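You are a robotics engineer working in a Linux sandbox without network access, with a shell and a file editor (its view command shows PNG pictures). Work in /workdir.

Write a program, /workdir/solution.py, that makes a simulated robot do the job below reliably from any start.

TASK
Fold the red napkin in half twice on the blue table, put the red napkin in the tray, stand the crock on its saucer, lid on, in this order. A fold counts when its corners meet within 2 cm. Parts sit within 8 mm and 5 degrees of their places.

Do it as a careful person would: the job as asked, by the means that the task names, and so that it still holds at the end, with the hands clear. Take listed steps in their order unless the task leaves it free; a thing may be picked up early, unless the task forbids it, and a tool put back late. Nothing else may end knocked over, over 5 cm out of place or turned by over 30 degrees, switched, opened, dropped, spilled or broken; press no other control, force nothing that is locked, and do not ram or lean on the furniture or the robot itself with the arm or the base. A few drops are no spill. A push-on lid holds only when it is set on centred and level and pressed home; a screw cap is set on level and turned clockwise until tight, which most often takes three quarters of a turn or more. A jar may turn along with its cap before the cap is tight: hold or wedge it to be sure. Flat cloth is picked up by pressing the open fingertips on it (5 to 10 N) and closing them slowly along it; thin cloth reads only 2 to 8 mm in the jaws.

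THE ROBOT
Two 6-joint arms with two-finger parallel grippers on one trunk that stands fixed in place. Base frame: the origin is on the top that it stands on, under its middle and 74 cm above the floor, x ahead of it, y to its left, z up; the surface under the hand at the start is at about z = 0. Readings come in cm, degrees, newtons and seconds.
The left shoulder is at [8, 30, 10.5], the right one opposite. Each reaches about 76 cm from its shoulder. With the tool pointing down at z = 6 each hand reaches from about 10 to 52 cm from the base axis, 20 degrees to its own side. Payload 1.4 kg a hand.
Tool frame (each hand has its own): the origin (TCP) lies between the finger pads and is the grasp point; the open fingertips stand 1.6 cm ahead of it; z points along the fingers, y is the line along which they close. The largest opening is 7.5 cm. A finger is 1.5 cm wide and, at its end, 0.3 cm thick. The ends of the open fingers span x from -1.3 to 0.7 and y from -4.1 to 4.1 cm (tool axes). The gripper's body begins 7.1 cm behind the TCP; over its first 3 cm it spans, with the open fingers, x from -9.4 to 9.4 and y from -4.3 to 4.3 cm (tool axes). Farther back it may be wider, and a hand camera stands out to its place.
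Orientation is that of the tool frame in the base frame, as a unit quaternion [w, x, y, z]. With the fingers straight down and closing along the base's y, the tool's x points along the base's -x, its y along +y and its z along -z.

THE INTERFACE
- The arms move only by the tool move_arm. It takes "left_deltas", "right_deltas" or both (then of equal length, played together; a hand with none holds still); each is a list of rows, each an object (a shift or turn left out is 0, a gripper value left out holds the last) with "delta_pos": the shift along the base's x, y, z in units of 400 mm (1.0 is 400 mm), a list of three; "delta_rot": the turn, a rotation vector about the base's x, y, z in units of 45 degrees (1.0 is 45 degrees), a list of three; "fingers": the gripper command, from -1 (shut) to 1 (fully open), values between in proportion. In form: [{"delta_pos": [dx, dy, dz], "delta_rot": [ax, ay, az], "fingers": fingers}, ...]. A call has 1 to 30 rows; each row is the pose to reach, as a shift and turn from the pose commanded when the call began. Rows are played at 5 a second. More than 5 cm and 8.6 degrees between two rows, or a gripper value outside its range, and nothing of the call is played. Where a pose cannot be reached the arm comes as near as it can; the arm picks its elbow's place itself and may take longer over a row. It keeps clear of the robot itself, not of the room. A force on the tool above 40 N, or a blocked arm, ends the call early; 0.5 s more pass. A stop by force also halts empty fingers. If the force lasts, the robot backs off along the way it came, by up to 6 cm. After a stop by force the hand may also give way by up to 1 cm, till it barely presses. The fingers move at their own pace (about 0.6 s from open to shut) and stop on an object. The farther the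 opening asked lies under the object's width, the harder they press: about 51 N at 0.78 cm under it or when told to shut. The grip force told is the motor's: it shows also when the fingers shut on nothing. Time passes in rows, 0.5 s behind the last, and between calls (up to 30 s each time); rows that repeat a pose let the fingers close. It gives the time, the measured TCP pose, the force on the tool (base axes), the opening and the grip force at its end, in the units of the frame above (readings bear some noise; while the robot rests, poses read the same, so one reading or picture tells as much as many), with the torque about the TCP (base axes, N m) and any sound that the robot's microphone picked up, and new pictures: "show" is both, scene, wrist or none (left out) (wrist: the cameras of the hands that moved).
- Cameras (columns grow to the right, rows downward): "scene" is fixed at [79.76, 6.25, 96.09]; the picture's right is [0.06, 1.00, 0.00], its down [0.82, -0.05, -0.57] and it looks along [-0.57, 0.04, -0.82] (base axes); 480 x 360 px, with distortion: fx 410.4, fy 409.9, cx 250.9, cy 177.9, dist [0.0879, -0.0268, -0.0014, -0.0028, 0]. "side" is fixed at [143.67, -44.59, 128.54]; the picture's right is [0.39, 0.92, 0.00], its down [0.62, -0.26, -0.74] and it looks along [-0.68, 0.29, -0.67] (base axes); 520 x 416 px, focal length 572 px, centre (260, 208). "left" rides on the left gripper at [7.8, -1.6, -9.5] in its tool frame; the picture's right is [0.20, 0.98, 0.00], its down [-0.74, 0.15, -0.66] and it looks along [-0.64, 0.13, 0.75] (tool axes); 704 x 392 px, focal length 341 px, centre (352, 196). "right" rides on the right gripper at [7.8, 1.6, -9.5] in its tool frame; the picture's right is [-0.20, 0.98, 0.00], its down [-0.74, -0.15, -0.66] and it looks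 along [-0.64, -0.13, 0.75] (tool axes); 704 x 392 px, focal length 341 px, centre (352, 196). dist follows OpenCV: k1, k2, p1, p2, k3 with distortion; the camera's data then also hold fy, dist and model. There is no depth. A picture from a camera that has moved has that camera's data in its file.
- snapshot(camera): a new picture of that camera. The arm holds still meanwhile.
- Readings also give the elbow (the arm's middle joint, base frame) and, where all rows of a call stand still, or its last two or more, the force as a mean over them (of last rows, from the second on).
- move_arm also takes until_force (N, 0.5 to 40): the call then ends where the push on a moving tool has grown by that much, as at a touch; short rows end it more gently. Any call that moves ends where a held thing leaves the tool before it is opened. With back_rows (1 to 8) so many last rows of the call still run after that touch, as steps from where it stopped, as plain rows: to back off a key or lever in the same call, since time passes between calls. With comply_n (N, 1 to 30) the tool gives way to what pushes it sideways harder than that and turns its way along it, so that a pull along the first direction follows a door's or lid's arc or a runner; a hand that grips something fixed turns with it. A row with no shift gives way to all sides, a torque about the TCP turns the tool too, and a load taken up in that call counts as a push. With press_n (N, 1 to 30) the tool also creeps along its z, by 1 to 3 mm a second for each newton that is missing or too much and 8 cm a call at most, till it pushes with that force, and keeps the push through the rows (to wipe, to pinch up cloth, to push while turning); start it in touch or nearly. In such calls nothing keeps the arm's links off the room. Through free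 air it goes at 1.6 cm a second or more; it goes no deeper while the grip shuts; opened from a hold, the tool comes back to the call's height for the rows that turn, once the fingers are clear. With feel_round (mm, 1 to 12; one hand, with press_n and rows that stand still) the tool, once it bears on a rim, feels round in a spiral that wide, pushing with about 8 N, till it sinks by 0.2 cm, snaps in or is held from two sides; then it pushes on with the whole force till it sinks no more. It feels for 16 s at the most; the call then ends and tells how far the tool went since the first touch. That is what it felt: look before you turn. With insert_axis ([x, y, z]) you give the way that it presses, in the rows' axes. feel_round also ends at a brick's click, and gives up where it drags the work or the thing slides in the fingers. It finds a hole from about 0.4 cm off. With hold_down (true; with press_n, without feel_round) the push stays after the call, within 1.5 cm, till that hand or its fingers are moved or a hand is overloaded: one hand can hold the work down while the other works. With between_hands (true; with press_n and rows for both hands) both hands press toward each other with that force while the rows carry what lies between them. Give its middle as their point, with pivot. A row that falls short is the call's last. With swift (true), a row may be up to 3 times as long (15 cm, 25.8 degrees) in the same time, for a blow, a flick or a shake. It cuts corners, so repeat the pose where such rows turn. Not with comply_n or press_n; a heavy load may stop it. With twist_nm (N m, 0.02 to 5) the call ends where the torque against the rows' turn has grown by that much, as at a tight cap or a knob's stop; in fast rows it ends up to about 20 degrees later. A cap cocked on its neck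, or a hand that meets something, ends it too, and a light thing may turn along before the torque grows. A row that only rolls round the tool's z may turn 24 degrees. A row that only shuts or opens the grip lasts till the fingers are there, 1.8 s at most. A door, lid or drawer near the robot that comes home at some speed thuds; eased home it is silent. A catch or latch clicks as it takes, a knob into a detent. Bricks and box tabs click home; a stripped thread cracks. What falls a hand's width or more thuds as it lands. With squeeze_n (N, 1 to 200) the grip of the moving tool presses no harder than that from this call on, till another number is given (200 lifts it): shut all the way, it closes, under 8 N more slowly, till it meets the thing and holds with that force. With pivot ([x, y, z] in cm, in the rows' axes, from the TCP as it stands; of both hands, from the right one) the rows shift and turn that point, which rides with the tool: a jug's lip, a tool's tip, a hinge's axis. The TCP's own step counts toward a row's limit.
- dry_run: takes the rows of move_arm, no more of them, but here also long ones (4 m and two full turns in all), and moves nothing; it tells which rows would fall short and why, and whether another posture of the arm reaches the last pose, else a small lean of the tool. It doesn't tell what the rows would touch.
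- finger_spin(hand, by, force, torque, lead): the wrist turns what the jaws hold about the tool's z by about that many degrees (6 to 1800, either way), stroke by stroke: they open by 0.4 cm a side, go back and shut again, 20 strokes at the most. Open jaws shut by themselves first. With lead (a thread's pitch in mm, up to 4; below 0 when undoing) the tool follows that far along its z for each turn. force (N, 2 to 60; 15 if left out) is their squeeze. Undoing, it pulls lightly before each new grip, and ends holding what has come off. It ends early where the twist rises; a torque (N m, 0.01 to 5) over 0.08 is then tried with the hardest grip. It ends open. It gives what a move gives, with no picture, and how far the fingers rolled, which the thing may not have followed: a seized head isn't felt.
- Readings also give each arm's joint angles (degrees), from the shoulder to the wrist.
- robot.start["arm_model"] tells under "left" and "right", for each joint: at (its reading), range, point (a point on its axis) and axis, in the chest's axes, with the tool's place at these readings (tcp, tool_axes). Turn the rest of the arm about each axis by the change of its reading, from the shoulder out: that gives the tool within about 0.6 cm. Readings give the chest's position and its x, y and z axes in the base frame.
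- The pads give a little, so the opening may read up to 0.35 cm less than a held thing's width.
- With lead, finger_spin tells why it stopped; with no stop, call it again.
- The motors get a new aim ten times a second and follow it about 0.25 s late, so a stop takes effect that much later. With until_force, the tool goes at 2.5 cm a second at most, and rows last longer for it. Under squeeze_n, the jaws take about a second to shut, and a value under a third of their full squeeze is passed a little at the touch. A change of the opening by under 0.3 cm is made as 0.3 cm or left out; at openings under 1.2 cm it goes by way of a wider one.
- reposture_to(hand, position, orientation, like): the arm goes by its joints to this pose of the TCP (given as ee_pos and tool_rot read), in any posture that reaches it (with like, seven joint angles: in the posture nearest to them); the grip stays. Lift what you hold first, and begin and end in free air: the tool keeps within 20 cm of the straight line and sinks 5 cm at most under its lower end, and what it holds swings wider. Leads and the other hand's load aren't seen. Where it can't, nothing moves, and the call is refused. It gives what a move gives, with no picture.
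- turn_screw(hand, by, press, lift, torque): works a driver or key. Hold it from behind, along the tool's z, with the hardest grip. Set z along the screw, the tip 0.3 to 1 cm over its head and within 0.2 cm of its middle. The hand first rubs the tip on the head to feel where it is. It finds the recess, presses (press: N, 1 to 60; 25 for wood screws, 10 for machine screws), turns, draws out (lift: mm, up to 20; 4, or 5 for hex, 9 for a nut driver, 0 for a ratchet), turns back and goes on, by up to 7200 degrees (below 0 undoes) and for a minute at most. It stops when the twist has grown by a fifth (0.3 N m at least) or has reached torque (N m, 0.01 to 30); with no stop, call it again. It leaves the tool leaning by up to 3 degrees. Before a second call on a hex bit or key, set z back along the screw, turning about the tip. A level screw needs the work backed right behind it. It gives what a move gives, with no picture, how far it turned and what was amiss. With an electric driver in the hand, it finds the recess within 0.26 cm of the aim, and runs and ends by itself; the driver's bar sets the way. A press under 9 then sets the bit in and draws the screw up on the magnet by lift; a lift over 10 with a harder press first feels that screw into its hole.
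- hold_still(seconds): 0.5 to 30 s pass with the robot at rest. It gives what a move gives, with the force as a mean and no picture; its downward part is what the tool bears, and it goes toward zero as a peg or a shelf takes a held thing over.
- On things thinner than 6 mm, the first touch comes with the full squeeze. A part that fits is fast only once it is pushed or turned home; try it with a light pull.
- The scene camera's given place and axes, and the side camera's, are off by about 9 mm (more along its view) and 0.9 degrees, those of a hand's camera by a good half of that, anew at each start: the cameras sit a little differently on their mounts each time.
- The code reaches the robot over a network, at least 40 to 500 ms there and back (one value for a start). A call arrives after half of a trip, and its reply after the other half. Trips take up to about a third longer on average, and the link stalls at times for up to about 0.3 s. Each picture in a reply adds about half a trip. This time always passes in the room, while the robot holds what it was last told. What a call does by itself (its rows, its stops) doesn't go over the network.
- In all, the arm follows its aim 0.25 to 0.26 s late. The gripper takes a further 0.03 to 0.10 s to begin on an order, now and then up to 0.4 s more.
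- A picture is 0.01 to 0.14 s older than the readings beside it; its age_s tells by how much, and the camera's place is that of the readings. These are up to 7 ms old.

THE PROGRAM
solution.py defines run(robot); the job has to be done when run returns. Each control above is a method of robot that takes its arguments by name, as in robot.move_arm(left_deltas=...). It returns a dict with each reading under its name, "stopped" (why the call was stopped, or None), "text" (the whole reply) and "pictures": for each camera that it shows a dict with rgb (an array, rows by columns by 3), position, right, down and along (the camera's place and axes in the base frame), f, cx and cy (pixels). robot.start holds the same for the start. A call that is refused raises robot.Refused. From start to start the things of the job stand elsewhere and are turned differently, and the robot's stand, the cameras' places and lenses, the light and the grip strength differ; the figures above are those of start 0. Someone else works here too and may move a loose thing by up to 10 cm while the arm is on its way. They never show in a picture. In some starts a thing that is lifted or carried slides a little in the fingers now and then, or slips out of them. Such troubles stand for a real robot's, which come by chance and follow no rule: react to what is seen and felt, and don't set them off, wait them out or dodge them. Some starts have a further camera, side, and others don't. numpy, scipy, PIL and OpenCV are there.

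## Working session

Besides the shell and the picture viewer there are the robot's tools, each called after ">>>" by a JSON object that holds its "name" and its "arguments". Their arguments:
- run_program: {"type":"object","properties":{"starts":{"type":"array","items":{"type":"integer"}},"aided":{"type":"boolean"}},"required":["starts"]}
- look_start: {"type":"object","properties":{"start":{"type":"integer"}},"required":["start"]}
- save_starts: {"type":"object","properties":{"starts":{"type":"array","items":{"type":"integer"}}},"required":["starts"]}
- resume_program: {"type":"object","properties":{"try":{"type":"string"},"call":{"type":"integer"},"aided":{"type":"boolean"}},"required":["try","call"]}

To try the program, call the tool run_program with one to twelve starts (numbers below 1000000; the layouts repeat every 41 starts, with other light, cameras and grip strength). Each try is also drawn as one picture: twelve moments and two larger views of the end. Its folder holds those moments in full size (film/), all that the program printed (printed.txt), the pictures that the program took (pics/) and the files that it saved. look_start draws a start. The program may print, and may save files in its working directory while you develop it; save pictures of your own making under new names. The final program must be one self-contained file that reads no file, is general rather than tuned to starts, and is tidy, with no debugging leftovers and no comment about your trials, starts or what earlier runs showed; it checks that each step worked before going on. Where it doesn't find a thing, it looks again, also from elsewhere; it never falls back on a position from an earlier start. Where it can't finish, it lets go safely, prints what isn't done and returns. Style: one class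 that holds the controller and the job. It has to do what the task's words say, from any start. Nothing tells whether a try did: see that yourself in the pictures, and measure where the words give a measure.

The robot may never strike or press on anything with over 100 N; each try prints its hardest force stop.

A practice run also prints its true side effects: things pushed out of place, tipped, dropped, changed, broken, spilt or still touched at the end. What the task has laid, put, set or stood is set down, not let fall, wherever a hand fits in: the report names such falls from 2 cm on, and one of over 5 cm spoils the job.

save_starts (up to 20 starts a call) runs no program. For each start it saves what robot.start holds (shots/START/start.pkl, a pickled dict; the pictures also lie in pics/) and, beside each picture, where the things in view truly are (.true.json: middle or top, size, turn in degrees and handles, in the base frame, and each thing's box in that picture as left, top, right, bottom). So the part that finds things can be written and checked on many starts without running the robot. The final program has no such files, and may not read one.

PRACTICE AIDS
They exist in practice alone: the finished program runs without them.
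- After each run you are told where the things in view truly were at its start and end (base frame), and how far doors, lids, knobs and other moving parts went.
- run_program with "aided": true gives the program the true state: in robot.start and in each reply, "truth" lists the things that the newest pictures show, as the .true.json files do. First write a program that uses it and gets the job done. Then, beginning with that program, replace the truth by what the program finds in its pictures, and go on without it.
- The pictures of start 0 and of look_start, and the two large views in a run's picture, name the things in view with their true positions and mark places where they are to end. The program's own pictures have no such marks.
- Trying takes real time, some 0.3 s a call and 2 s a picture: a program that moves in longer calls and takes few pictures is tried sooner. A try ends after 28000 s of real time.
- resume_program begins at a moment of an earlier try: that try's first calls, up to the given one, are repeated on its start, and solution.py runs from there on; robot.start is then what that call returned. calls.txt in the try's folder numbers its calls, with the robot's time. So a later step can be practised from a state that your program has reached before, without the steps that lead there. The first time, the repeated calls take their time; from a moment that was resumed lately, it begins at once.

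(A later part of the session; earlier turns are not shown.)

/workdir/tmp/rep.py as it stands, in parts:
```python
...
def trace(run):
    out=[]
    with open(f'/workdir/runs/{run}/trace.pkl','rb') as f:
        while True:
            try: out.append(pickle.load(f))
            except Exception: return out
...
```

```bash
cd /workdir; for d in runs/023_*; do echo "== $d"; awk '/variant/{f=1} f' $d/log.txt | grep -E "variant| pinch (left|right)|FOLD|!" | cut -c1-170 | sed 's/  */ /g' | head -9; done; timeout 300 python3 - <<'E'
exec(open('/workdir/tmp/rep.py').read())
for run in sorted(glob.glob('/workdir/runs/023_*')):
    run=run.split('/')[-1]; E=[t for t in trace(run) if t[0]=='ev']
    for t in E:
        if t[2]=='flat':
            C=t[3]['C']; d=lambda a,b: round(float(np.linalg.norm(C[a,:2]-C[b,:2])),1)
            print(run,'flat sides',d(0,1),d(1,2),d(2,3),d(3,0),'diag',d(0,2),d(1,3),'z',C[:,2])
E
```

```text
== runs/023_start1038
[119 187s] variant 6.0 6.0
[125 200s] pinch right [39.0, 1.0] at [39.19 0.75 0.33] op 6.0 y [-1.0, 0.0, -0.0] z [0.0, 0.3, -1.0] w 1.01 corner 0 at 12.6
[125 200s] pinch left [39.6, 27.4] at [39.8 27.82 0.11] op 6.0 y [1.0, -0.0, 0.0] z [-0.0, -0.3, -1.0] w 0.2 corner 2 at 11.8
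[141 221s] FOLD1 (2.6, 32.1)
[148 236s] pinch left [37.1, 31.6] at [37.35 28.71 0.02] op 6.0 y [-0.1, 1.0, -0.0] z [0.0, -0.0, -1.0] w 0.28 corner 2 at 5.3
[170 266s] pinch left [36.4, 30.7] at [37.01 27.79 0.02] op 6.0 y [-0.0, 1.0, -0.0] z [0.0, -0.0, -1.0] w 0.28 corner 2 at 5.5
[192 295s] pinch left [36.1, 30.3] at [36.18 27.5 -0. ] op 6.0 y [0.1, 1.0, -0.0] z [-0.0, -0.0, -1.0] w 0.81 corner 2 at 6.5
== runs/023_start1082
== runs/023_start1129
[127 199s] variant 6.0 3.6
[134 216s] pinch right [32.4, -3.3] at [32.48 -3.48 0.37] op 6.0 y [-1.0, -0.0, 0.0] z [-0.0, 0.3, -1.0] w 0.23 corner 0 at 11.8
[134 216s] pinch left [31.9, 23.6] at [31.98 23.92 0.05] op 6.0 y [1.0, 0.0, -0.0] z [0.0, -0.3, -1.0] w 0.18 corner 3 at 13.5
[150 236s] FOLD1 (2.0, 32.0)
[158 249s] pinch left [35.1, 23.4] at [35.59 21.67 -0.07] op 3.6 y [-0.0, 1.0, -0.1] z [0.0, -0.1, -1.0] w 0.16 corner 3 at 6.0
[179 277s] pinch left [33.8, 24.3] at [33.87 22.62 -0.1 ] op 3.6 y [0.0, 1.0, -0.1] z [-0.0, -0.1, -1.0] w 0.18 corner 2 at 7.5
[200 305s] pinch left [33.5, 24.6] at [33.68 22.89 -0.06] op 3.6 y [-0.0, 1.0, -0.1] z [0.0, -0.1, -1.0] w 0.14 corner 2 at 7.2
== runs/023_start1174
[145 206s] variant 4.5 6.0
[153 217s] pinch right [36.3, -10.2] at [ 36.49 -10.68 0.28] op 4.5 y [-1.0, 0.1, 0.0] z [0.0, 0.3, -1.0] w 0.17 corner 3 at 13.8
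[153 217s] pinch left [38.3, 15.7] at [38.74 15.96 0.11] op 4.5 y [1.0, -0.1, -0.0] z [-0.0, -0.3, -1.0] w 0.0 corner 0 at 13.6
[172 236s] pinch right [48.4, -14.6] at [ 47.16 -13.08 0.07] op 4.0 y [-0.6, 0.8, 0.0] z [-0.0, 0.0, -1.0] w 0.17 corner 2 at 0.6
[172 236s] pinch left [54.4, 13.5] at [54.03 11.63 -0.09] op 4.0 y [0.1, 1.0, -0.0] z [0.3, -0.1, -1.0] w 0.17 corner 1 at 0.6
[179 250s] ! move_arm ["right hand out of reach, approached as far as the arm can: row 1 (row 1: the arm can't take that pose from this posture; short by 0.0 cm and 3
[197 271s] pinch right [23.6, -10.0] at [25.03 -8.44 0.15] op 4.0 y [-0.6, -0.8, -0.0] z [0.0, 0.0, -1.0] w 0.17 corner 2 at 2.8
[197 271s] pinch left [22.0, 19.4] at [23.6 18.13 0.25] op 4.0 y [0.8, -0.6, 0.0] z [0.0, -0.0, -1.0] w 0.17 corner 1 at 2.5
== runs/023_start1218
[161 232s] variant 6.0 4.6
[167 242s] pinch left [33.6, 4.1] at [33.52 4.44 0.31] op 6.0 y [1.0, -0.0, 0.0] z [-0.0, -0.3, -1.0] w 0.17 corner 3 at 12.9
[167 242s] pinch right [33.2, -22.5] at [ 33.34 -22.99 0.09] op 6.0 y [-1.0, 0.0, 0.0] z [0.0, 0.3, -1.0] w 0.17 corner 1 at 13.7
[185 265s] FOLD1 (2.6, 31.9)
[193 275s] pinch right [35.5, 2.4] at [35.54 0.18 0.26] op 4.6 y [-0.0, 1.0, -0.0] z [0.0, -0.0, -1.0] w 0.17 corner 3 at 3.7
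[215 301s] pinch right [34.6, 1.5] at [34.79 -0.4 0.2 ] op 4.6 y [0.1, 1.0, -0.0] z [-0.0, -0.0, -1.0] w 0.26 corner 3 at 4.3
[234 326s] pinch right [34.1, 1.0] at [34.28 -1.15 0.19] op 4.6 y [-0.0, 1.0, -0.0] z [0.0, -0.0, -1.0] w 0.23 corner 3 at 4.5
== runs/023_start1263
[170 258s] variant 4.5 3.6
[177 275s] pinch right [35.1, -4.0] at [35.28 -4.34 0.42] op 4.5 y [-1.0, -0.1, 0.0] z [-0.0, 0.3, -1.0] w 0.2 corner 3 at 12.9
[177 275s] pinch left [31.7, 22.5] at [32.03 22.95 0.17] op 4.5 y [1.0, 0.1, 0.0] z [0.0, -0.3, -1.0] w 0.18 corner 0 at 13.4
[195 298s] FOLD1 (2.5, 32.3)
[203 310s] pinch left [37.3, 24.9] at [37.69 23.3 -0.05] op 3.6 y [-0.0, 1.0, -0.1] z [0.0, -0.1, -1.0] w 0.18 corner 0 at 5.8
[225 340s] pinch left [37.4, -4.6] at [37.23 -3.11 0.25] op 3.6 y [0.0, 1.0, 0.1] z [0.2, 0.1, -1.0] w 0.07 corner 3 at 5.7
[246 366s] pinch left [37.1, 24.8] at [37.13 23.07 -0.05] op 3.6 y [-0.0, 1.0, -0.1] z [0.0, -0.1, -1.0] w 0.2 corner 0 at 6.4
== runs/023_start1272
[136 221s] variant 6.0 6.0
[143 240s] pinch left [33.2, -11.1] at [ 33.11 -10.78 0.94] op 6.0 y [1.0, 0.2, 0.0] z [0.0, -0.3, -1.0] w 0.0 corner 0 at 12.7
[143 240s] pinch right [37.2, -37.4] at [ 37.36 -37.78 0.21] op 6.0 y [1.0, 0.2, -0.0] z [-0.0, 0.3, -1.0] w 0.22 corner 3 at 13.8
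[166 269s] pinch left [49.1, -9.7] at [ 47.93 -10.78 0.82] op 4.0 y [0.9, 0.4, -0.1] z [0.2, -0.5, -0.8] w 0.17 corner 1 at 0.5
[166 269s] pinch right [49.9, -38.5] at [ 48.33 -37.37 -0.04] op 4.0 y [0.7, -0.7, -0.0] z [0.0, 0.1, -1.0] w 0.21 corner 2 at 0.3
[172 282s] ! move_arm ["left hand out of reach, approached as far as the arm can: row 1 (row 1: the arm can't take that pose from this posture; short by 0.0 cm and 5.
== runs/023_start820
== runs/023_start864
[134 225s] variant 6.0 3.6
[141 243s] pinch right [30.9, -3.7] at [31.01 -3.92 0.32] op 6.0 y [-1.0, 0.1, 0.0] z [0.0, 0.3, -1.0] w 0.18 corner 0 at 12.5
[141 243s] pinch left [32.3, 22.9] at [32.3 23.37 0.15] op 6.0 y [1.0, -0.1, -0.0] z [-0.0, -0.3, -1.0] w 0.18 corner 2 at 11.7
[157 268s] FOLD1 (2.4, 31.4)
[164 280s] pinch left [35.8, 24.0] at [35.81 22.28 0. ] op 3.6 y [0.0, 1.0, -0.1] z [-0.0, -0.1, -1.0] w 0.07 corner 2 at 5.4
[183 307s] pinch left [35.1, 23.1] at [35.12 21.38 -0. ] op 3.6 y [0.1, 1.0, -0.1] z [-0.0, -0.1, -1.0] w 0.14 corner 2 at 5.6
[202 335s] pinch left [35.3, 23.7] at [35.28 21.9 -0.01] op 3.6 y [0.1, 1.0, -0.1] z [-0.0, -0.1, -1.0] w 0.07 corner 2 at 4.7
== runs/023_start907
== runs/023_start952
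[153 231s] variant 6.0 4.6
[160 247s] pinch right [37.0, -14.5] at [ 37.48 -14.5 0.16] op 6.0 y [-1.0, 0.0, -0.0] z [0.0, 0.3, -1.0] w 0.16 corner 1 at 11.0
[160 247s] pinch left [38.0, 12.0] at [38.11 12.5 0.16] op 6.0 y [1.0, -0.0, -0.0] z [-0.0, -0.3, -1.0] w 0.19 corner 2 at 12.2
[176 267s] FOLD1 (4.4, 31.0)
[184 280s] pinch right [32.5, 11.5] at [32.12 9.17 0.57] op 4.6 y [-0.0, 1.0, -0.1] z [0.2, -0.1, -1.0] w 0.19 corner 2 at 3.5
[202 304s] ! move_arm ['stopped in row 3 (right hand): the force on the tool passed its limit at 40 N (the readings are from after the stop); the commanded pose is no
[205 308s] pinch right [32.1, 11.0] at [31.87 8.52 0.82] op 4.6 y [-0.0, 1.0, -0.1] z [0.2, -0.1, -1.0] w 0.19 corner 3 at 5.1
[223 329s] ! move_arm ['stopped in row 3 (right hand): the force on the tool passed its limit at 40 N (the readings are from after the stop); the commanded pose is no
[226 334s] pinch right [31.6, 11.4] at [31.26 9.11 0.64] op 4.6 y [0.1, 1.0, -0.1] z [0.1, -0.1, -1.0] w 0.27 corner 2 at 4.6
== runs/023_start994
023_start1038 flat sides 29.7 28.8 30.6 30.5 diag 43.5 41.0 z [0.6 1.7 0.1 0.1]
023_start1129 flat sides 30.6 30.8 31.4 30.9 diag 44.0 43.5 z [0.2 0.8 0.1 0.7]
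023_start1174 flat sides 31.3 29.9 30.6 30.0 diag 43.5 42.6 z [0.2 0.1 0.1 0.7]
023_start1218 flat sides 31.0 30.6 30.1 30.3 diag 43.9 42.4 z [0.1 0.5 0.1 1.7]
023_start1263 flat sides 30.6 30.8 30.4 30.1 diag 43.9 42.3 z [1.1 0.1 0.1 0.6]
023_start1272 flat sides 30.6 30.2 30.9 31.0 diag 43.7 43.1 z [0.1 0.7 0.4 0.7]
023_start864 flat sides 30.9 30.7 30.8 30.7 diag 43.4 43.5 z [0.1 0.7 0.3 1.5]
023_start952 flat sides 28.8 29.8 31.2 31.1 diag 43.4 42.0 z [0.1 0.9 0.4 0.1]
```

```bash
cd /workdir; wc -l dev/*.py; cat dev/p1_geom.py dev/p2_vision.py
```

```text
    93 dev/a_core.py
    93 dev/b_exp.py
   176 dev/dev_tail.py
     4 dev/main.py
   132 dev/p1_geom.py
   245 dev/p2_vision.py
   131 dev/p3_cloth.py
   409 dev/p4_base.py
   449 dev/p5_spread.py
   155 dev/p6_fold.py
   155 dev/p7_crock.py
    36 dev/p8_job.py
     2 dev/res.py
    26 dev/x1.py
    88 dev/x10.py
    92 dev/x11.py
    90 dev/x12.py
    40 dev/x13.py
    69 dev/x14.py
    47 dev/x2.py
    35 dev/x3.py
     4 dev/x4.py
    89 dev/x5.py
   100 dev/x6.py
    51 dev/x7.py
    34 dev/x8.py
    76 dev/x9.py
    43 dev/xh.py
  2964 total
import math
from collections import namedtuple

import cv2
import numpy as np
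from scipy import ndimage, optimize, spatial
from scipy.spatial.transform import Rotation

HANDS = ("left", "right")
OTHER = {"left": "right", "right": "left"}
MIRROR = {"left": np.ones(6), "right": np.array([-1.0, 1, 1, 1, -1, -1])}
UP = np.array([0.0, 0.0, 1.0])
DOWN = np.diag([-1.0, 1.0, -1.0])
BASE = {"left": np.array([6.0, 30.0]), "right": np.array([6.0, -30.0])}
# Balls that cover the gripper, its camera and its fingers (tool frame: x, y, z, radius).
GRIPPER = np.array([[-4.4, 0, -16.6, 5.5], [-4.4, 0, -10, 5.5], [3, 0, -12, 3], [9, 0, -11.5, 3],
                    [-2, 0, -4.5, 4.5], [0, 0, 0, 1.6]])
APART = 5.5  # least gap between the two arms
POLE = np.array([[0, 0, z, 5.0] for z in range(0, 80, 8)])


def vec(*a):
    return np.array(a, float)


def unit(v):
    v = np.asarray(v, float)
    return v / max(np.linalg.norm(v), 1e-9)


def turn(axis, degrees):
    return Rotation.from_rotvec(unit(axis) * math.radians(degrees)).as_matrix()


def rotvec(R):
    return Rotation.from_matrix(R).as_rotvec(degrees=True)


def from_quat(q):
    return Rotation.from_quat([q[1], q[2], q[3], q[0]]).as_matrix()


def to_quat(R):
    q = Rotation.from_matrix(R).as_quat()
    return [float(q[3]), float(q[0]), float(q[1]), float(q[2])]


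def heading(v):
    return math.degrees(math.atan2(v[1], v[0]))


def wrap(a, period=360.0):
    return (a + period / 2) % period - period / 2


def tool(yaw, lean=0.0, toward=None):
    """Tool frame turned by yaw about the vertical, its fingers leaning toward a heading."""
    toward = math.radians(yaw if toward is None else toward)
    return turn([math.sin(toward), -math.cos(toward), 0], lean) @ turn(UP, yaw) @ DOWN


def dipped(R, low):
    """The tool tilted so that its finger toward a level vector is the lower one, by as many degrees as that is long."""
    return turn(np.cross(UP, R[:, 1]), low[:2] @ R[:2, 1]) @ R


def aligned(x, z):
    """The tool frame with this x whose fingers point as nearly as can be along z."""
    x = unit(x)
    z = unit(z - (z @ x) * x)
    return np.column_stack([x, np.cross(z, x), z])


def joints(hand, p, R):
    """Base, shoulder, elbow, wrist pitch, wrist yaw and roll angles of a tool pose; out of reach, the arm is straight."""
    x, z = R[:, 0], R[:, 2]
    w = p - 4.4 * x - 16.63 * z
    az = math.atan2(w[1] - BASE[hand][1], w[0] - BASE[hand][0])
    rad, lat = vec(math.cos(az), math.sin(az), 0), vec(-math.sin(az), math.cos(az), 0)
    pitch = math.atan2(z @ rad, z[2]) % (2 * math.pi)
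    r = math.hypot(*(w[:2] - BASE[hand])) - 2.0 - 7.4 * math.sin(pitch)
    h = w[2] - 10.5 - 7.4 * math.cos(pitch)
    bend = math.acos(max(-1.0, min(1.0, (r * r + h * h - 26.4 ** 2 - 25.22 ** 2) / (2 * 26.4 * 25.22))))
    shoulder = math.atan2(r, h) - math.atan2(25.22 * math.sin(bend), 26.4 + 25.22 * math.cos(bend))
    elbow = bend + math.radians(13.76)
    x0 = math.cos(pitch) * rad - math.sin(pitch) * UP
    roll = math.atan2(x @ np.cross(z, x0), x @ x0)
    return np.degrees([az, shoulder, elbow, pitch - shoulder - elbow, math.asin(np.clip(z @ lat, -1, 1)), roll])


def forward(hand, q):
    """Tool pose at the angles that joints() gives."""
    az, shoulder, elbow, wrist, side, roll = np.radians(q)
    rad, lat = vec(math.cos(az), math.sin(az), 0), vec(-math.sin(az), math.cos(az), 0)
    link = lambda a: math.sin(a) * rad + math.cos(a) * UP
    pitch = shoulder + elbow + wrist
    w = vec(*BASE[hand], 10.5) + 2 * rad + 26.4 * link(shoulder)
    w = w + 25.22 * link(shoulder + elbow - math.radians(13.76)) + 7.4 * link(pitch)
    z = math.cos(side) * link(pitch) + math.sin(side) * lat
    x0 = link(pitch + math.pi / 2)
    x = math.cos(roll) * x0 + math.sin(roll) * np.cross(z, x0)
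    return w + 4.4 * x + 16.63 * z, np.column_stack([x, np.cross(z, x), z])


def slack(q):
    """Degrees between joint angles and their nearest limit."""
    return min(140 - abs(q[0]), q[1] + 35, 112 - q[1], q[2] - 30, 170 - q[2],
               87 - abs(q[3]), 85 - abs(q[4]), 117 - abs(q[5]))


def body(hand, q):
    """The arm as balls: rows of x, y, z and radius."""
    az, shoulder, elbow = np.radians(q[:3])
    rad = vec(math.cos(az), math.sin(az), 0)
    link = lambda a: math.sin(a) * rad + math.cos(a) * UP
    s = vec(*BASE[hand], 10.5) + 2 * rad
    e = s + 26.4 * link(shoulder)
    w = e + 25.22 * link(shoulder + elbow - math.radians(13.76))
    p, R = forward(hand, q)
    arm = [s, (s + e) / 2, e, (2 * e + w) / 3, (e + 2 * w) / 3, w]
    return np.vstack([np.c_[arm, np.full(6, 5.5)], np.c_[p + GRIPPER[:, :3] @ R.T, GRIPPER[:, 3]]])


def gap(a, b):
    """Least distance between two sets of balls."""
    return (np.linalg.norm(a[:, None, :3] - b[None, :, :3], axis=2) - a[:, None, 3] - b[None, :, 3]).min()


def unhindered(hand, q):
    """Whether the arm, in this posture, keeps off its own base and the robot's pole."""
    balls = body(hand, q)
    return gap(balls[7:], np.vstack([balls[:2], [*BASE[hand], 4, 5]])) > 0.6 and gap(balls[2:], POLE) > 3.5


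# ---------------------------------------------------------------- cameras and colours

CAMERA_AT = {"left": vec(7.83, -1.6, -9.5), "right": vec(7.83, 1.6, -9.5)}
CAMERA_AXES = {"left": np.array([[0.203, 0.979, 0], [-0.739, 0.153, -0.656], [-0.642, 0.133, 0.755]]),
               "right": np.array([[-0.203, 0.979, 0], [-0.739, -0.153, -0.656], [-0.642, -0.133, 0.755]])}
HAND_LENS = {"f": 340.7, "fy": 340.7, "cx": 352.0, "cy": 196.0, "dist": None}
FINGER = np.array([[0.6, 0, 1.7], [0.6, 0.4, 1.7], [-0.7, 0, 1.7], [0.6, 2.9, -5.9], [0.6, 0, -7.1],
                   [0.6, 2.9, -7.1], [-7, 0, -7.1], [-7, 2.9, -7.1]])


def project(view, points):
    """Pixels and depths of points."""
    d = (np.asarray(points, float) - view["at"]) @ view["axes"].T
    depth = d[..., 2]
    x, y = d[..., 0] / np.maximum(depth, 0.5), d[..., 1] / np.maximum(depth, 0.5)
    if view["dist"] is not None:
        k1, k2, p1, p2, k3 = view["dist"]
        r2 = np.minimum(x * x + y * y, 1.5)
        k = 1 + r2 * (k1 + r2 * (k2 + r2 * k3))
        x, y = x * k + 2 * p1 * x * y + p2 * (r2 + 2 * x * x), y * k + p1 * (r2 + 2 * y * y) + 2 * p2 * x * y
    return np.stack([view["cx"] + view["f"] * x, view["cy"] + view["fy"] * y], -1), depth


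def sample(image, uv, fill=0):
    uv = np.clip(np.asarray(uv, np.float32) - 0.5, -9, 9999)
    if uv.ndim == 2:
        return sample(image, uv[None] + 0.5, fill)[0]
    return cv2.remap(image, uv[..., 0], uv[..., 1], cv2.INTER_LINEAR, borderValue=(fill,) * 4)


def plane(origin, step, shape, z):
    """Points of a level grid; rows run along x and columns along y."""
    i, j = np.indices(shape)
    return np.dstack([origin[0] + i * step, origin[1] + j * step, np.full(shape, float(z))])


def unhidden(at, axes, width, margin):
    """Pixels of a hand camera (placed in the tool frame) that the fingers leave free."""
    free = np.ones((392, 704), np.uint8)
    for side in (-1, 1):
        uv = project(dict(HAND_LENS, at=at, axes=axes), (FINGER + [0, width / 2, 0]) * [1, side, 1])[0]
        cv2.fillConvexPoly(free, cv2.convexHull(uv.astype(np.int32)), 0)
    free[335:, 150:570] = 0
    return cv2.erode(free, np.ones((2 * margin + 1,) * 2, np.uint8))


def log_colours(rgb):
    """Log red/green, log blue/green and log brightness."""
    log = np.log(cv2.GaussianBlur(rgb.astype(np.float32), (0, 0), 0.6) + 4)
    return np.dstack([log[..., 0] - log[..., 1], log[..., 2] - log[..., 1], log[..., 1]])


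def blueness(colour):
    return colour[..., 1] - colour[..., 0]


def bluest(colours):
    """The colour of the bluest large part of a picture."""
    coarse = colours[::3, ::3]
    lit = coarse[coarse[..., 2] >= min(4.0, np.median(coarse[..., 2]))]
    return np.median(lit[blueness(lit) > np.percentile(blueness(lit), 95) - 0.15], axis=0)


def step_up(x, lo, hi):
    return np.clip((x - lo) / (hi - lo), 0, 1)


def materials(t):
    """How much each pixel looks like each material, by its log colour less the table's."""
    a, b, light = t[..., 0], t[..., 1], t[..., 2]
    redness, warmth = a + 1.3 * b, a - b
    lit = step_up(light, -1.5, -1.1)
    return {"table": step_up(-warmth, -0.22, -0.12) * step_up(light, -0.9, -0.6),
            "clay": step_up(a, 0.45, 0.58) * step_up(-b, 0.28, 0.38) * step_up(-redness, -0.45, -0.3) * lit,
            "rust": step_up(a, 0.32, 0.45) * step_up(-b, 0.15, 0.25) * step_up(-redness, -0.5, -0.35) * lit,
            "wood": step_up(-b, 0.3, 0.4) * step_up(a, 0.24, 0.3) * step_up(-a, -0.6, -0.5) * step_up(light, -0.8, -0.5),
            "cream": step_up(-b, 0.08, 0.15) * step_up(b, -0.42, -0.35) * step_up(-a, -0.36, -0.3) * step_up(light, -0.1, 0.15),
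            "glaze": step_up(-b, 0.15, 0.22) * step_up(b, -0.48, -0.4) * step_up(-a, -0.42, -0.35) * lit,
            "red": step_up(redness, 0.25, 0.45) * step_up(a, 0.45, 0.6) * step_up(light + a, -1.1, -0.7)}


# ---------------------------------------------------------------- the tray and the crockery

SIZES = {"saucer": (7.0, 1.6), "lid": (5.4, 4.0), "crock": (5.3, 6.5)}  # radius and height
RIMS = {"saucer": (7.0, 1.5), "lid": (5.4, 1.2), "crock": (4.75, 6.5)}  # the same of the edge that is measured
# Of a grasp: how far aside and how high it lies, its depth past the TCP, the opening before and the least after it.
GRASPS = {"crock": (5.0, 5.3, 0.3, 3.2, 0.1), "lid": (0.0, 3.4, 0.7, 5.0, 0.8)}
WELL, SEAT = 0.5, 5.7  # height of the crock's foot on the saucer, and of the lid's foot over the crock's
TRAY = (12.5, 2.0)  # mean half side and height of its rim
STUFF = {"saucer": "cream", "lid": "clay", "crock": "glaze", "tray": "wood"}  # what lies inside that edge
MAP_ORIGIN, MAP_STEP, MAP_SHAPE = (-12.0, -100.0), 0.5, (200, 400)


def ring(middle, radius, z=0.0):
    a = np.linspace(0, 2 * np.pi, 48, endpoint=False)
    return np.c_[middle[0] + radius * np.cos(a), middle[1] + radius * np.sin(a), np.full(48, z)]


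def outline(name, place):
    """Points round a thing's rim; place is its foot's x, y and z or, of the tray, x, y, turn and excess length."""
    if name in RIMS:
        return ring(place, RIMS[name][0], place[2] + RIMS[name][1])
    s = np.linspace(-0.85, 0.85, 16)
    one = np.ones(16)
    rim = np.vstack([np.c_[one, s], np.c_[-s, one], np.c_[-one, -s], np.c_[s, -one]])
    rim = rim * (TRAY[0] + vec(1, -1) * place[3])
    return np.c_[rim, np.full(64, TRAY[1])] @ turn(UP, place[2]).T + vec(place[0], place[1], 0)


def overhead(view, kinds, z):
    """Material maps of a picture, drawn on the level at height z; zero where it shows nothing."""
    points = plane(MAP_ORIGIN, MAP_STEP, MAP_SHAPE, z)
    uv, depth = project(view, points)
    steep = (view["at"][2] - z) / np.linalg.norm(points - view["at"], axis=2)
    seen = sample(view["free"].astype(np.float32), uv) * (depth > 3) * (steep > 0.35)
    return [(sample(view["is"][k], uv) * seen).astype(np.float32) for k in kinds]


def band(image, inner, outer):
    r = np.hypot(*(np.indices((41, 41)) - 20.0)) * MAP_STEP
    kernel = ((r >= inner) & (r <= outer)).astype(np.float32)
    return cv2.filter2D(image, -1, kernel / kernel.sum(), borderType=cv2.BORDER_CONSTANT)


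def likeness(view, name):
    """Map of how well the picture shows the thing at each place, from 0 to 1."""
    if name == "crock":
        glaze, rust, table = overhead(view, ("glaze", "rust", "table"), 6.3)
        fit = np.clip(band(glaze - table - rust, 0, 4), 0, 1) * np.minimum(1, 3 * band(rust, 4.4, 6.2))
        return np.clip(fit, 0, 1) * np.clip(2.5 * band(table, 6.5, 8.5), 0, 1)
    if name == "napkin":
        red, table = overhead(view, ("red", "table"), 2)
        return np.clip(4 * band(red, 0, 6), 0, 1) * np.clip(1 - band(table, 0, 4), 0, 1)
    stuff, table = overhead(view, (STUFF[name], "table"), 1.5)
    if name == "tray":
        return np.clip(band(stuff - 2 * table, 0, 10), 0, 1)
    r = RIMS[name][0]
    return np.clip(band(stuff - table, 0, r - 0.5), 0, 1) * np.clip(1.3 * band(table - stuff, r + 0.8, r + 2.5), 0, 1)


def spot(views, name, taken=()):
    """Where the pictures best agree on a thing, or None."""
    maps = [likeness(v, name) for v in views]
    xy = plane(MAP_ORIGIN, MAP_STEP, MAP_SHAPE, 0)[..., :2]
    total = cv2.GaussianBlur(sum(cv2.dilate(m, np.ones((7, 7))) ** 2 for m in maps), (0, 0), 3)
    for place, radius in taken:
        total[np.linalg.norm(xy - place[:2], axis=2) < radius] = 0
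    peak = xy[np.unravel_index(total.argmax(), total.shape)]
    weight = sum(m ** 3 for m in maps) * (np.linalg.norm(xy - peak, axis=2) < (8 if name == "tray" else 4))
    if total.max() < 0.15 or weight.sum() <= 0:
        return None
    place = (xy * weight[..., None]).sum((0, 1)) / weight.sum()
    return tray_turn(views, place) if name == "tray" else vec(*place, 0)


def tray_turn(views, near):
    """The tray's middle and turn, from a rough middle."""
    evidence = sum(w - t for w, t in (overhead(v, ("wood", "table"), 1.5) for v in views))
    i, j = np.round((near - MAP_ORIGIN) / MAP_STEP).astype(int)
    patch = np.tanh(np.pad(evidence, 50)[i:i + 101, j:j + 101])
    grid = (np.indices((69, 69)) - 34.0).transpose(1, 2, 0) * MAP_STEP
    best = (-np.inf,)
    for angle in range(-45, 45, 3):
        inside = np.abs(grid @ turn(UP, angle)[:2, :2]).max(2) < TRAY[0]
        fit = cv2.matchTemplate(patch, inside.astype(np.float32), cv2.TM_CCORR)
        shift = np.array(np.unravel_index(fit.argmax(), fit.shape)) - 16
        best = max(best, (fit.max(), *(MAP_ORIGIN + (np.array([i, j]) + shift) * MAP_STEP), angle))
    return vec(*best[1:], 0)


def rim_edges(view, name, place, reach):
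    """Rim points that the picture shows: their indices, pixels and normals."""
    rim = outline(name, place)
    uv, depth = project(view, rim)
    along = project(view, rim + 0.01 * (np.roll(rim, -1, 0) - np.roll(rim, 1, 0)))[0] - uv
    if name == "tray":
        along = project(view, rim + 0.01 * np.repeat(rim[1::16] - rim[::16], 16, axis=0))[0] - uv
    normal = np.c_[-along[:, 1], along[:, 0]] / (np.linalg.norm(along, axis=1)[:, None] + 1e-9)
    offsets = np.arange(-reach - 4, reach + 4.1, 0.5)
    line = uv[:, None] + normal[:, None] * offsets[:, None]
    warm, free = sample(view["warm"], line), sample(view["free"], line)
    stuff, table = sample(view["is"][STUFF[name]], line), sample(view["is"]["table"], line)
    inner = np.maximum(stuff[:, 2:-14], stuff[:, 5:-11])
    outer = np.maximum(table[:, 16:], warm[:, 16:] < -2)
    if name == "lid":
        outer = np.maximum(outer, sample(view["is"]["glaze"], line)[:, 16:])
    if name == "crock":
        warm, rust = -60 * sample(view["tints"][..., 0], line), sample(view["is"]["rust"], line)
        outer = np.maximum(rust[:, 10:-6], rust[:, 12:-4])
    drop = (warm[:, 6:-10] - warm[:, 10:-6]) * (inner > 0.4) * (outer > 0.4) * free[:, 16:] * free[:, :-16]
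    rows = np.arange(len(rim))
    k = np.clip(drop.argmax(1), 1, drop.shape[1] - 2)
    a, m, b = drop[rows, k - 1], drop[rows, k], drop[rows, k + 1]
    found = uv + normal * (offsets[8 + k] + 0.5 * np.clip(0.5 * (a - b) / (a - 2 * m + b - 1e-6), -0.5, 0.5))[:, None]
    # On the near side the wall under the rim would be taken for it.
    outward = rim - vec(place[0], place[1], rim[0, 2])
    sight = view["at"] - rim
    facing = (outward * sight).sum(1) / np.linalg.norm(outward, axis=1) / sight[:, 2]
    limit = 0.3 if name == "tray" else 1.5
    good = (m > 7) & (depth > 4) & (facing < limit) & (sight[:, 2] > 0.4 * np.linalg.norm(sight, axis=1))
    return rows[good], found[good], normal[good]


def measure(views, name, place):
    """A thing's place fitted to its rim in the pictures, from a rough one; None if it is not there."""
    place = np.array(place, float)
    free = 3 if name == "tray" else 2

    def misfit(x):
        rim = outline(name, np.r_[x, place[free:]])
        return np.concatenate([((project(v, rim[k])[0] - uv) * normal).sum(1) for v, k, uv, normal in seen])
    for reach in (22, 10, 5):
        seen = [(v, *rim_edges(v, name, place, reach)) for v in views]
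        if sum(len(s[1]) for s in seen) < 12:
            return None
        fit = optimize.least_squares(misfit, place[:free], loss="cauchy", f_scale=reach / 4)
        place[:free] = fit.x
    snug = np.concatenate([s[1] for s in seen])[np.abs(fit.fun) < 2.5]
    return place if len(set(snug)) >= 14 else None


def fingertips(view):
    """Pixels of the two open fingertips in a hand picture, where they stand out."""
    grey = cv2.GaussianBlur(view["rgb"].max(2), (0, 0), 0.8).astype(np.float32)
    camera = dict(HAND_LENS, at=CAMERA_AT[view["name"]], axes=CAMERA_AXES[view["name"]])
    found = {}
    for side in (-1, 1):
        u, v = project(camera, tip_point(side, view["width"]))[0].astype(int)
        patch = grey[v - 42:v + 75, u - 55:u + 55]
        dark = np.percentile(patch[-25:], 15)
        level = min(dark + 28, (dark + np.percentile(patch[:40], 30)) / 2)
        count, labels = cv2.connectedComponents((patch < level).astype(np.uint8))
        if not labels[-1].any() or level < dark + 14:
            continue
        rows, cols = np.nonzero(labels == np.bincount(labels[-1][labels[-1] > 0]).argmax())
        top = rows.min()
        if top > 2 and (rows == top + 6).sum() < 18 and 10 < (rows == top + 25).sum() < 42:
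            found[side] = vec(cols[rows < top + 3].mean() + u - 54.5, top + v - 42)
    return found


def tip_point(side, width):
    return vec(0.5, side * (width / 2 + 0.22), 1.63)
```

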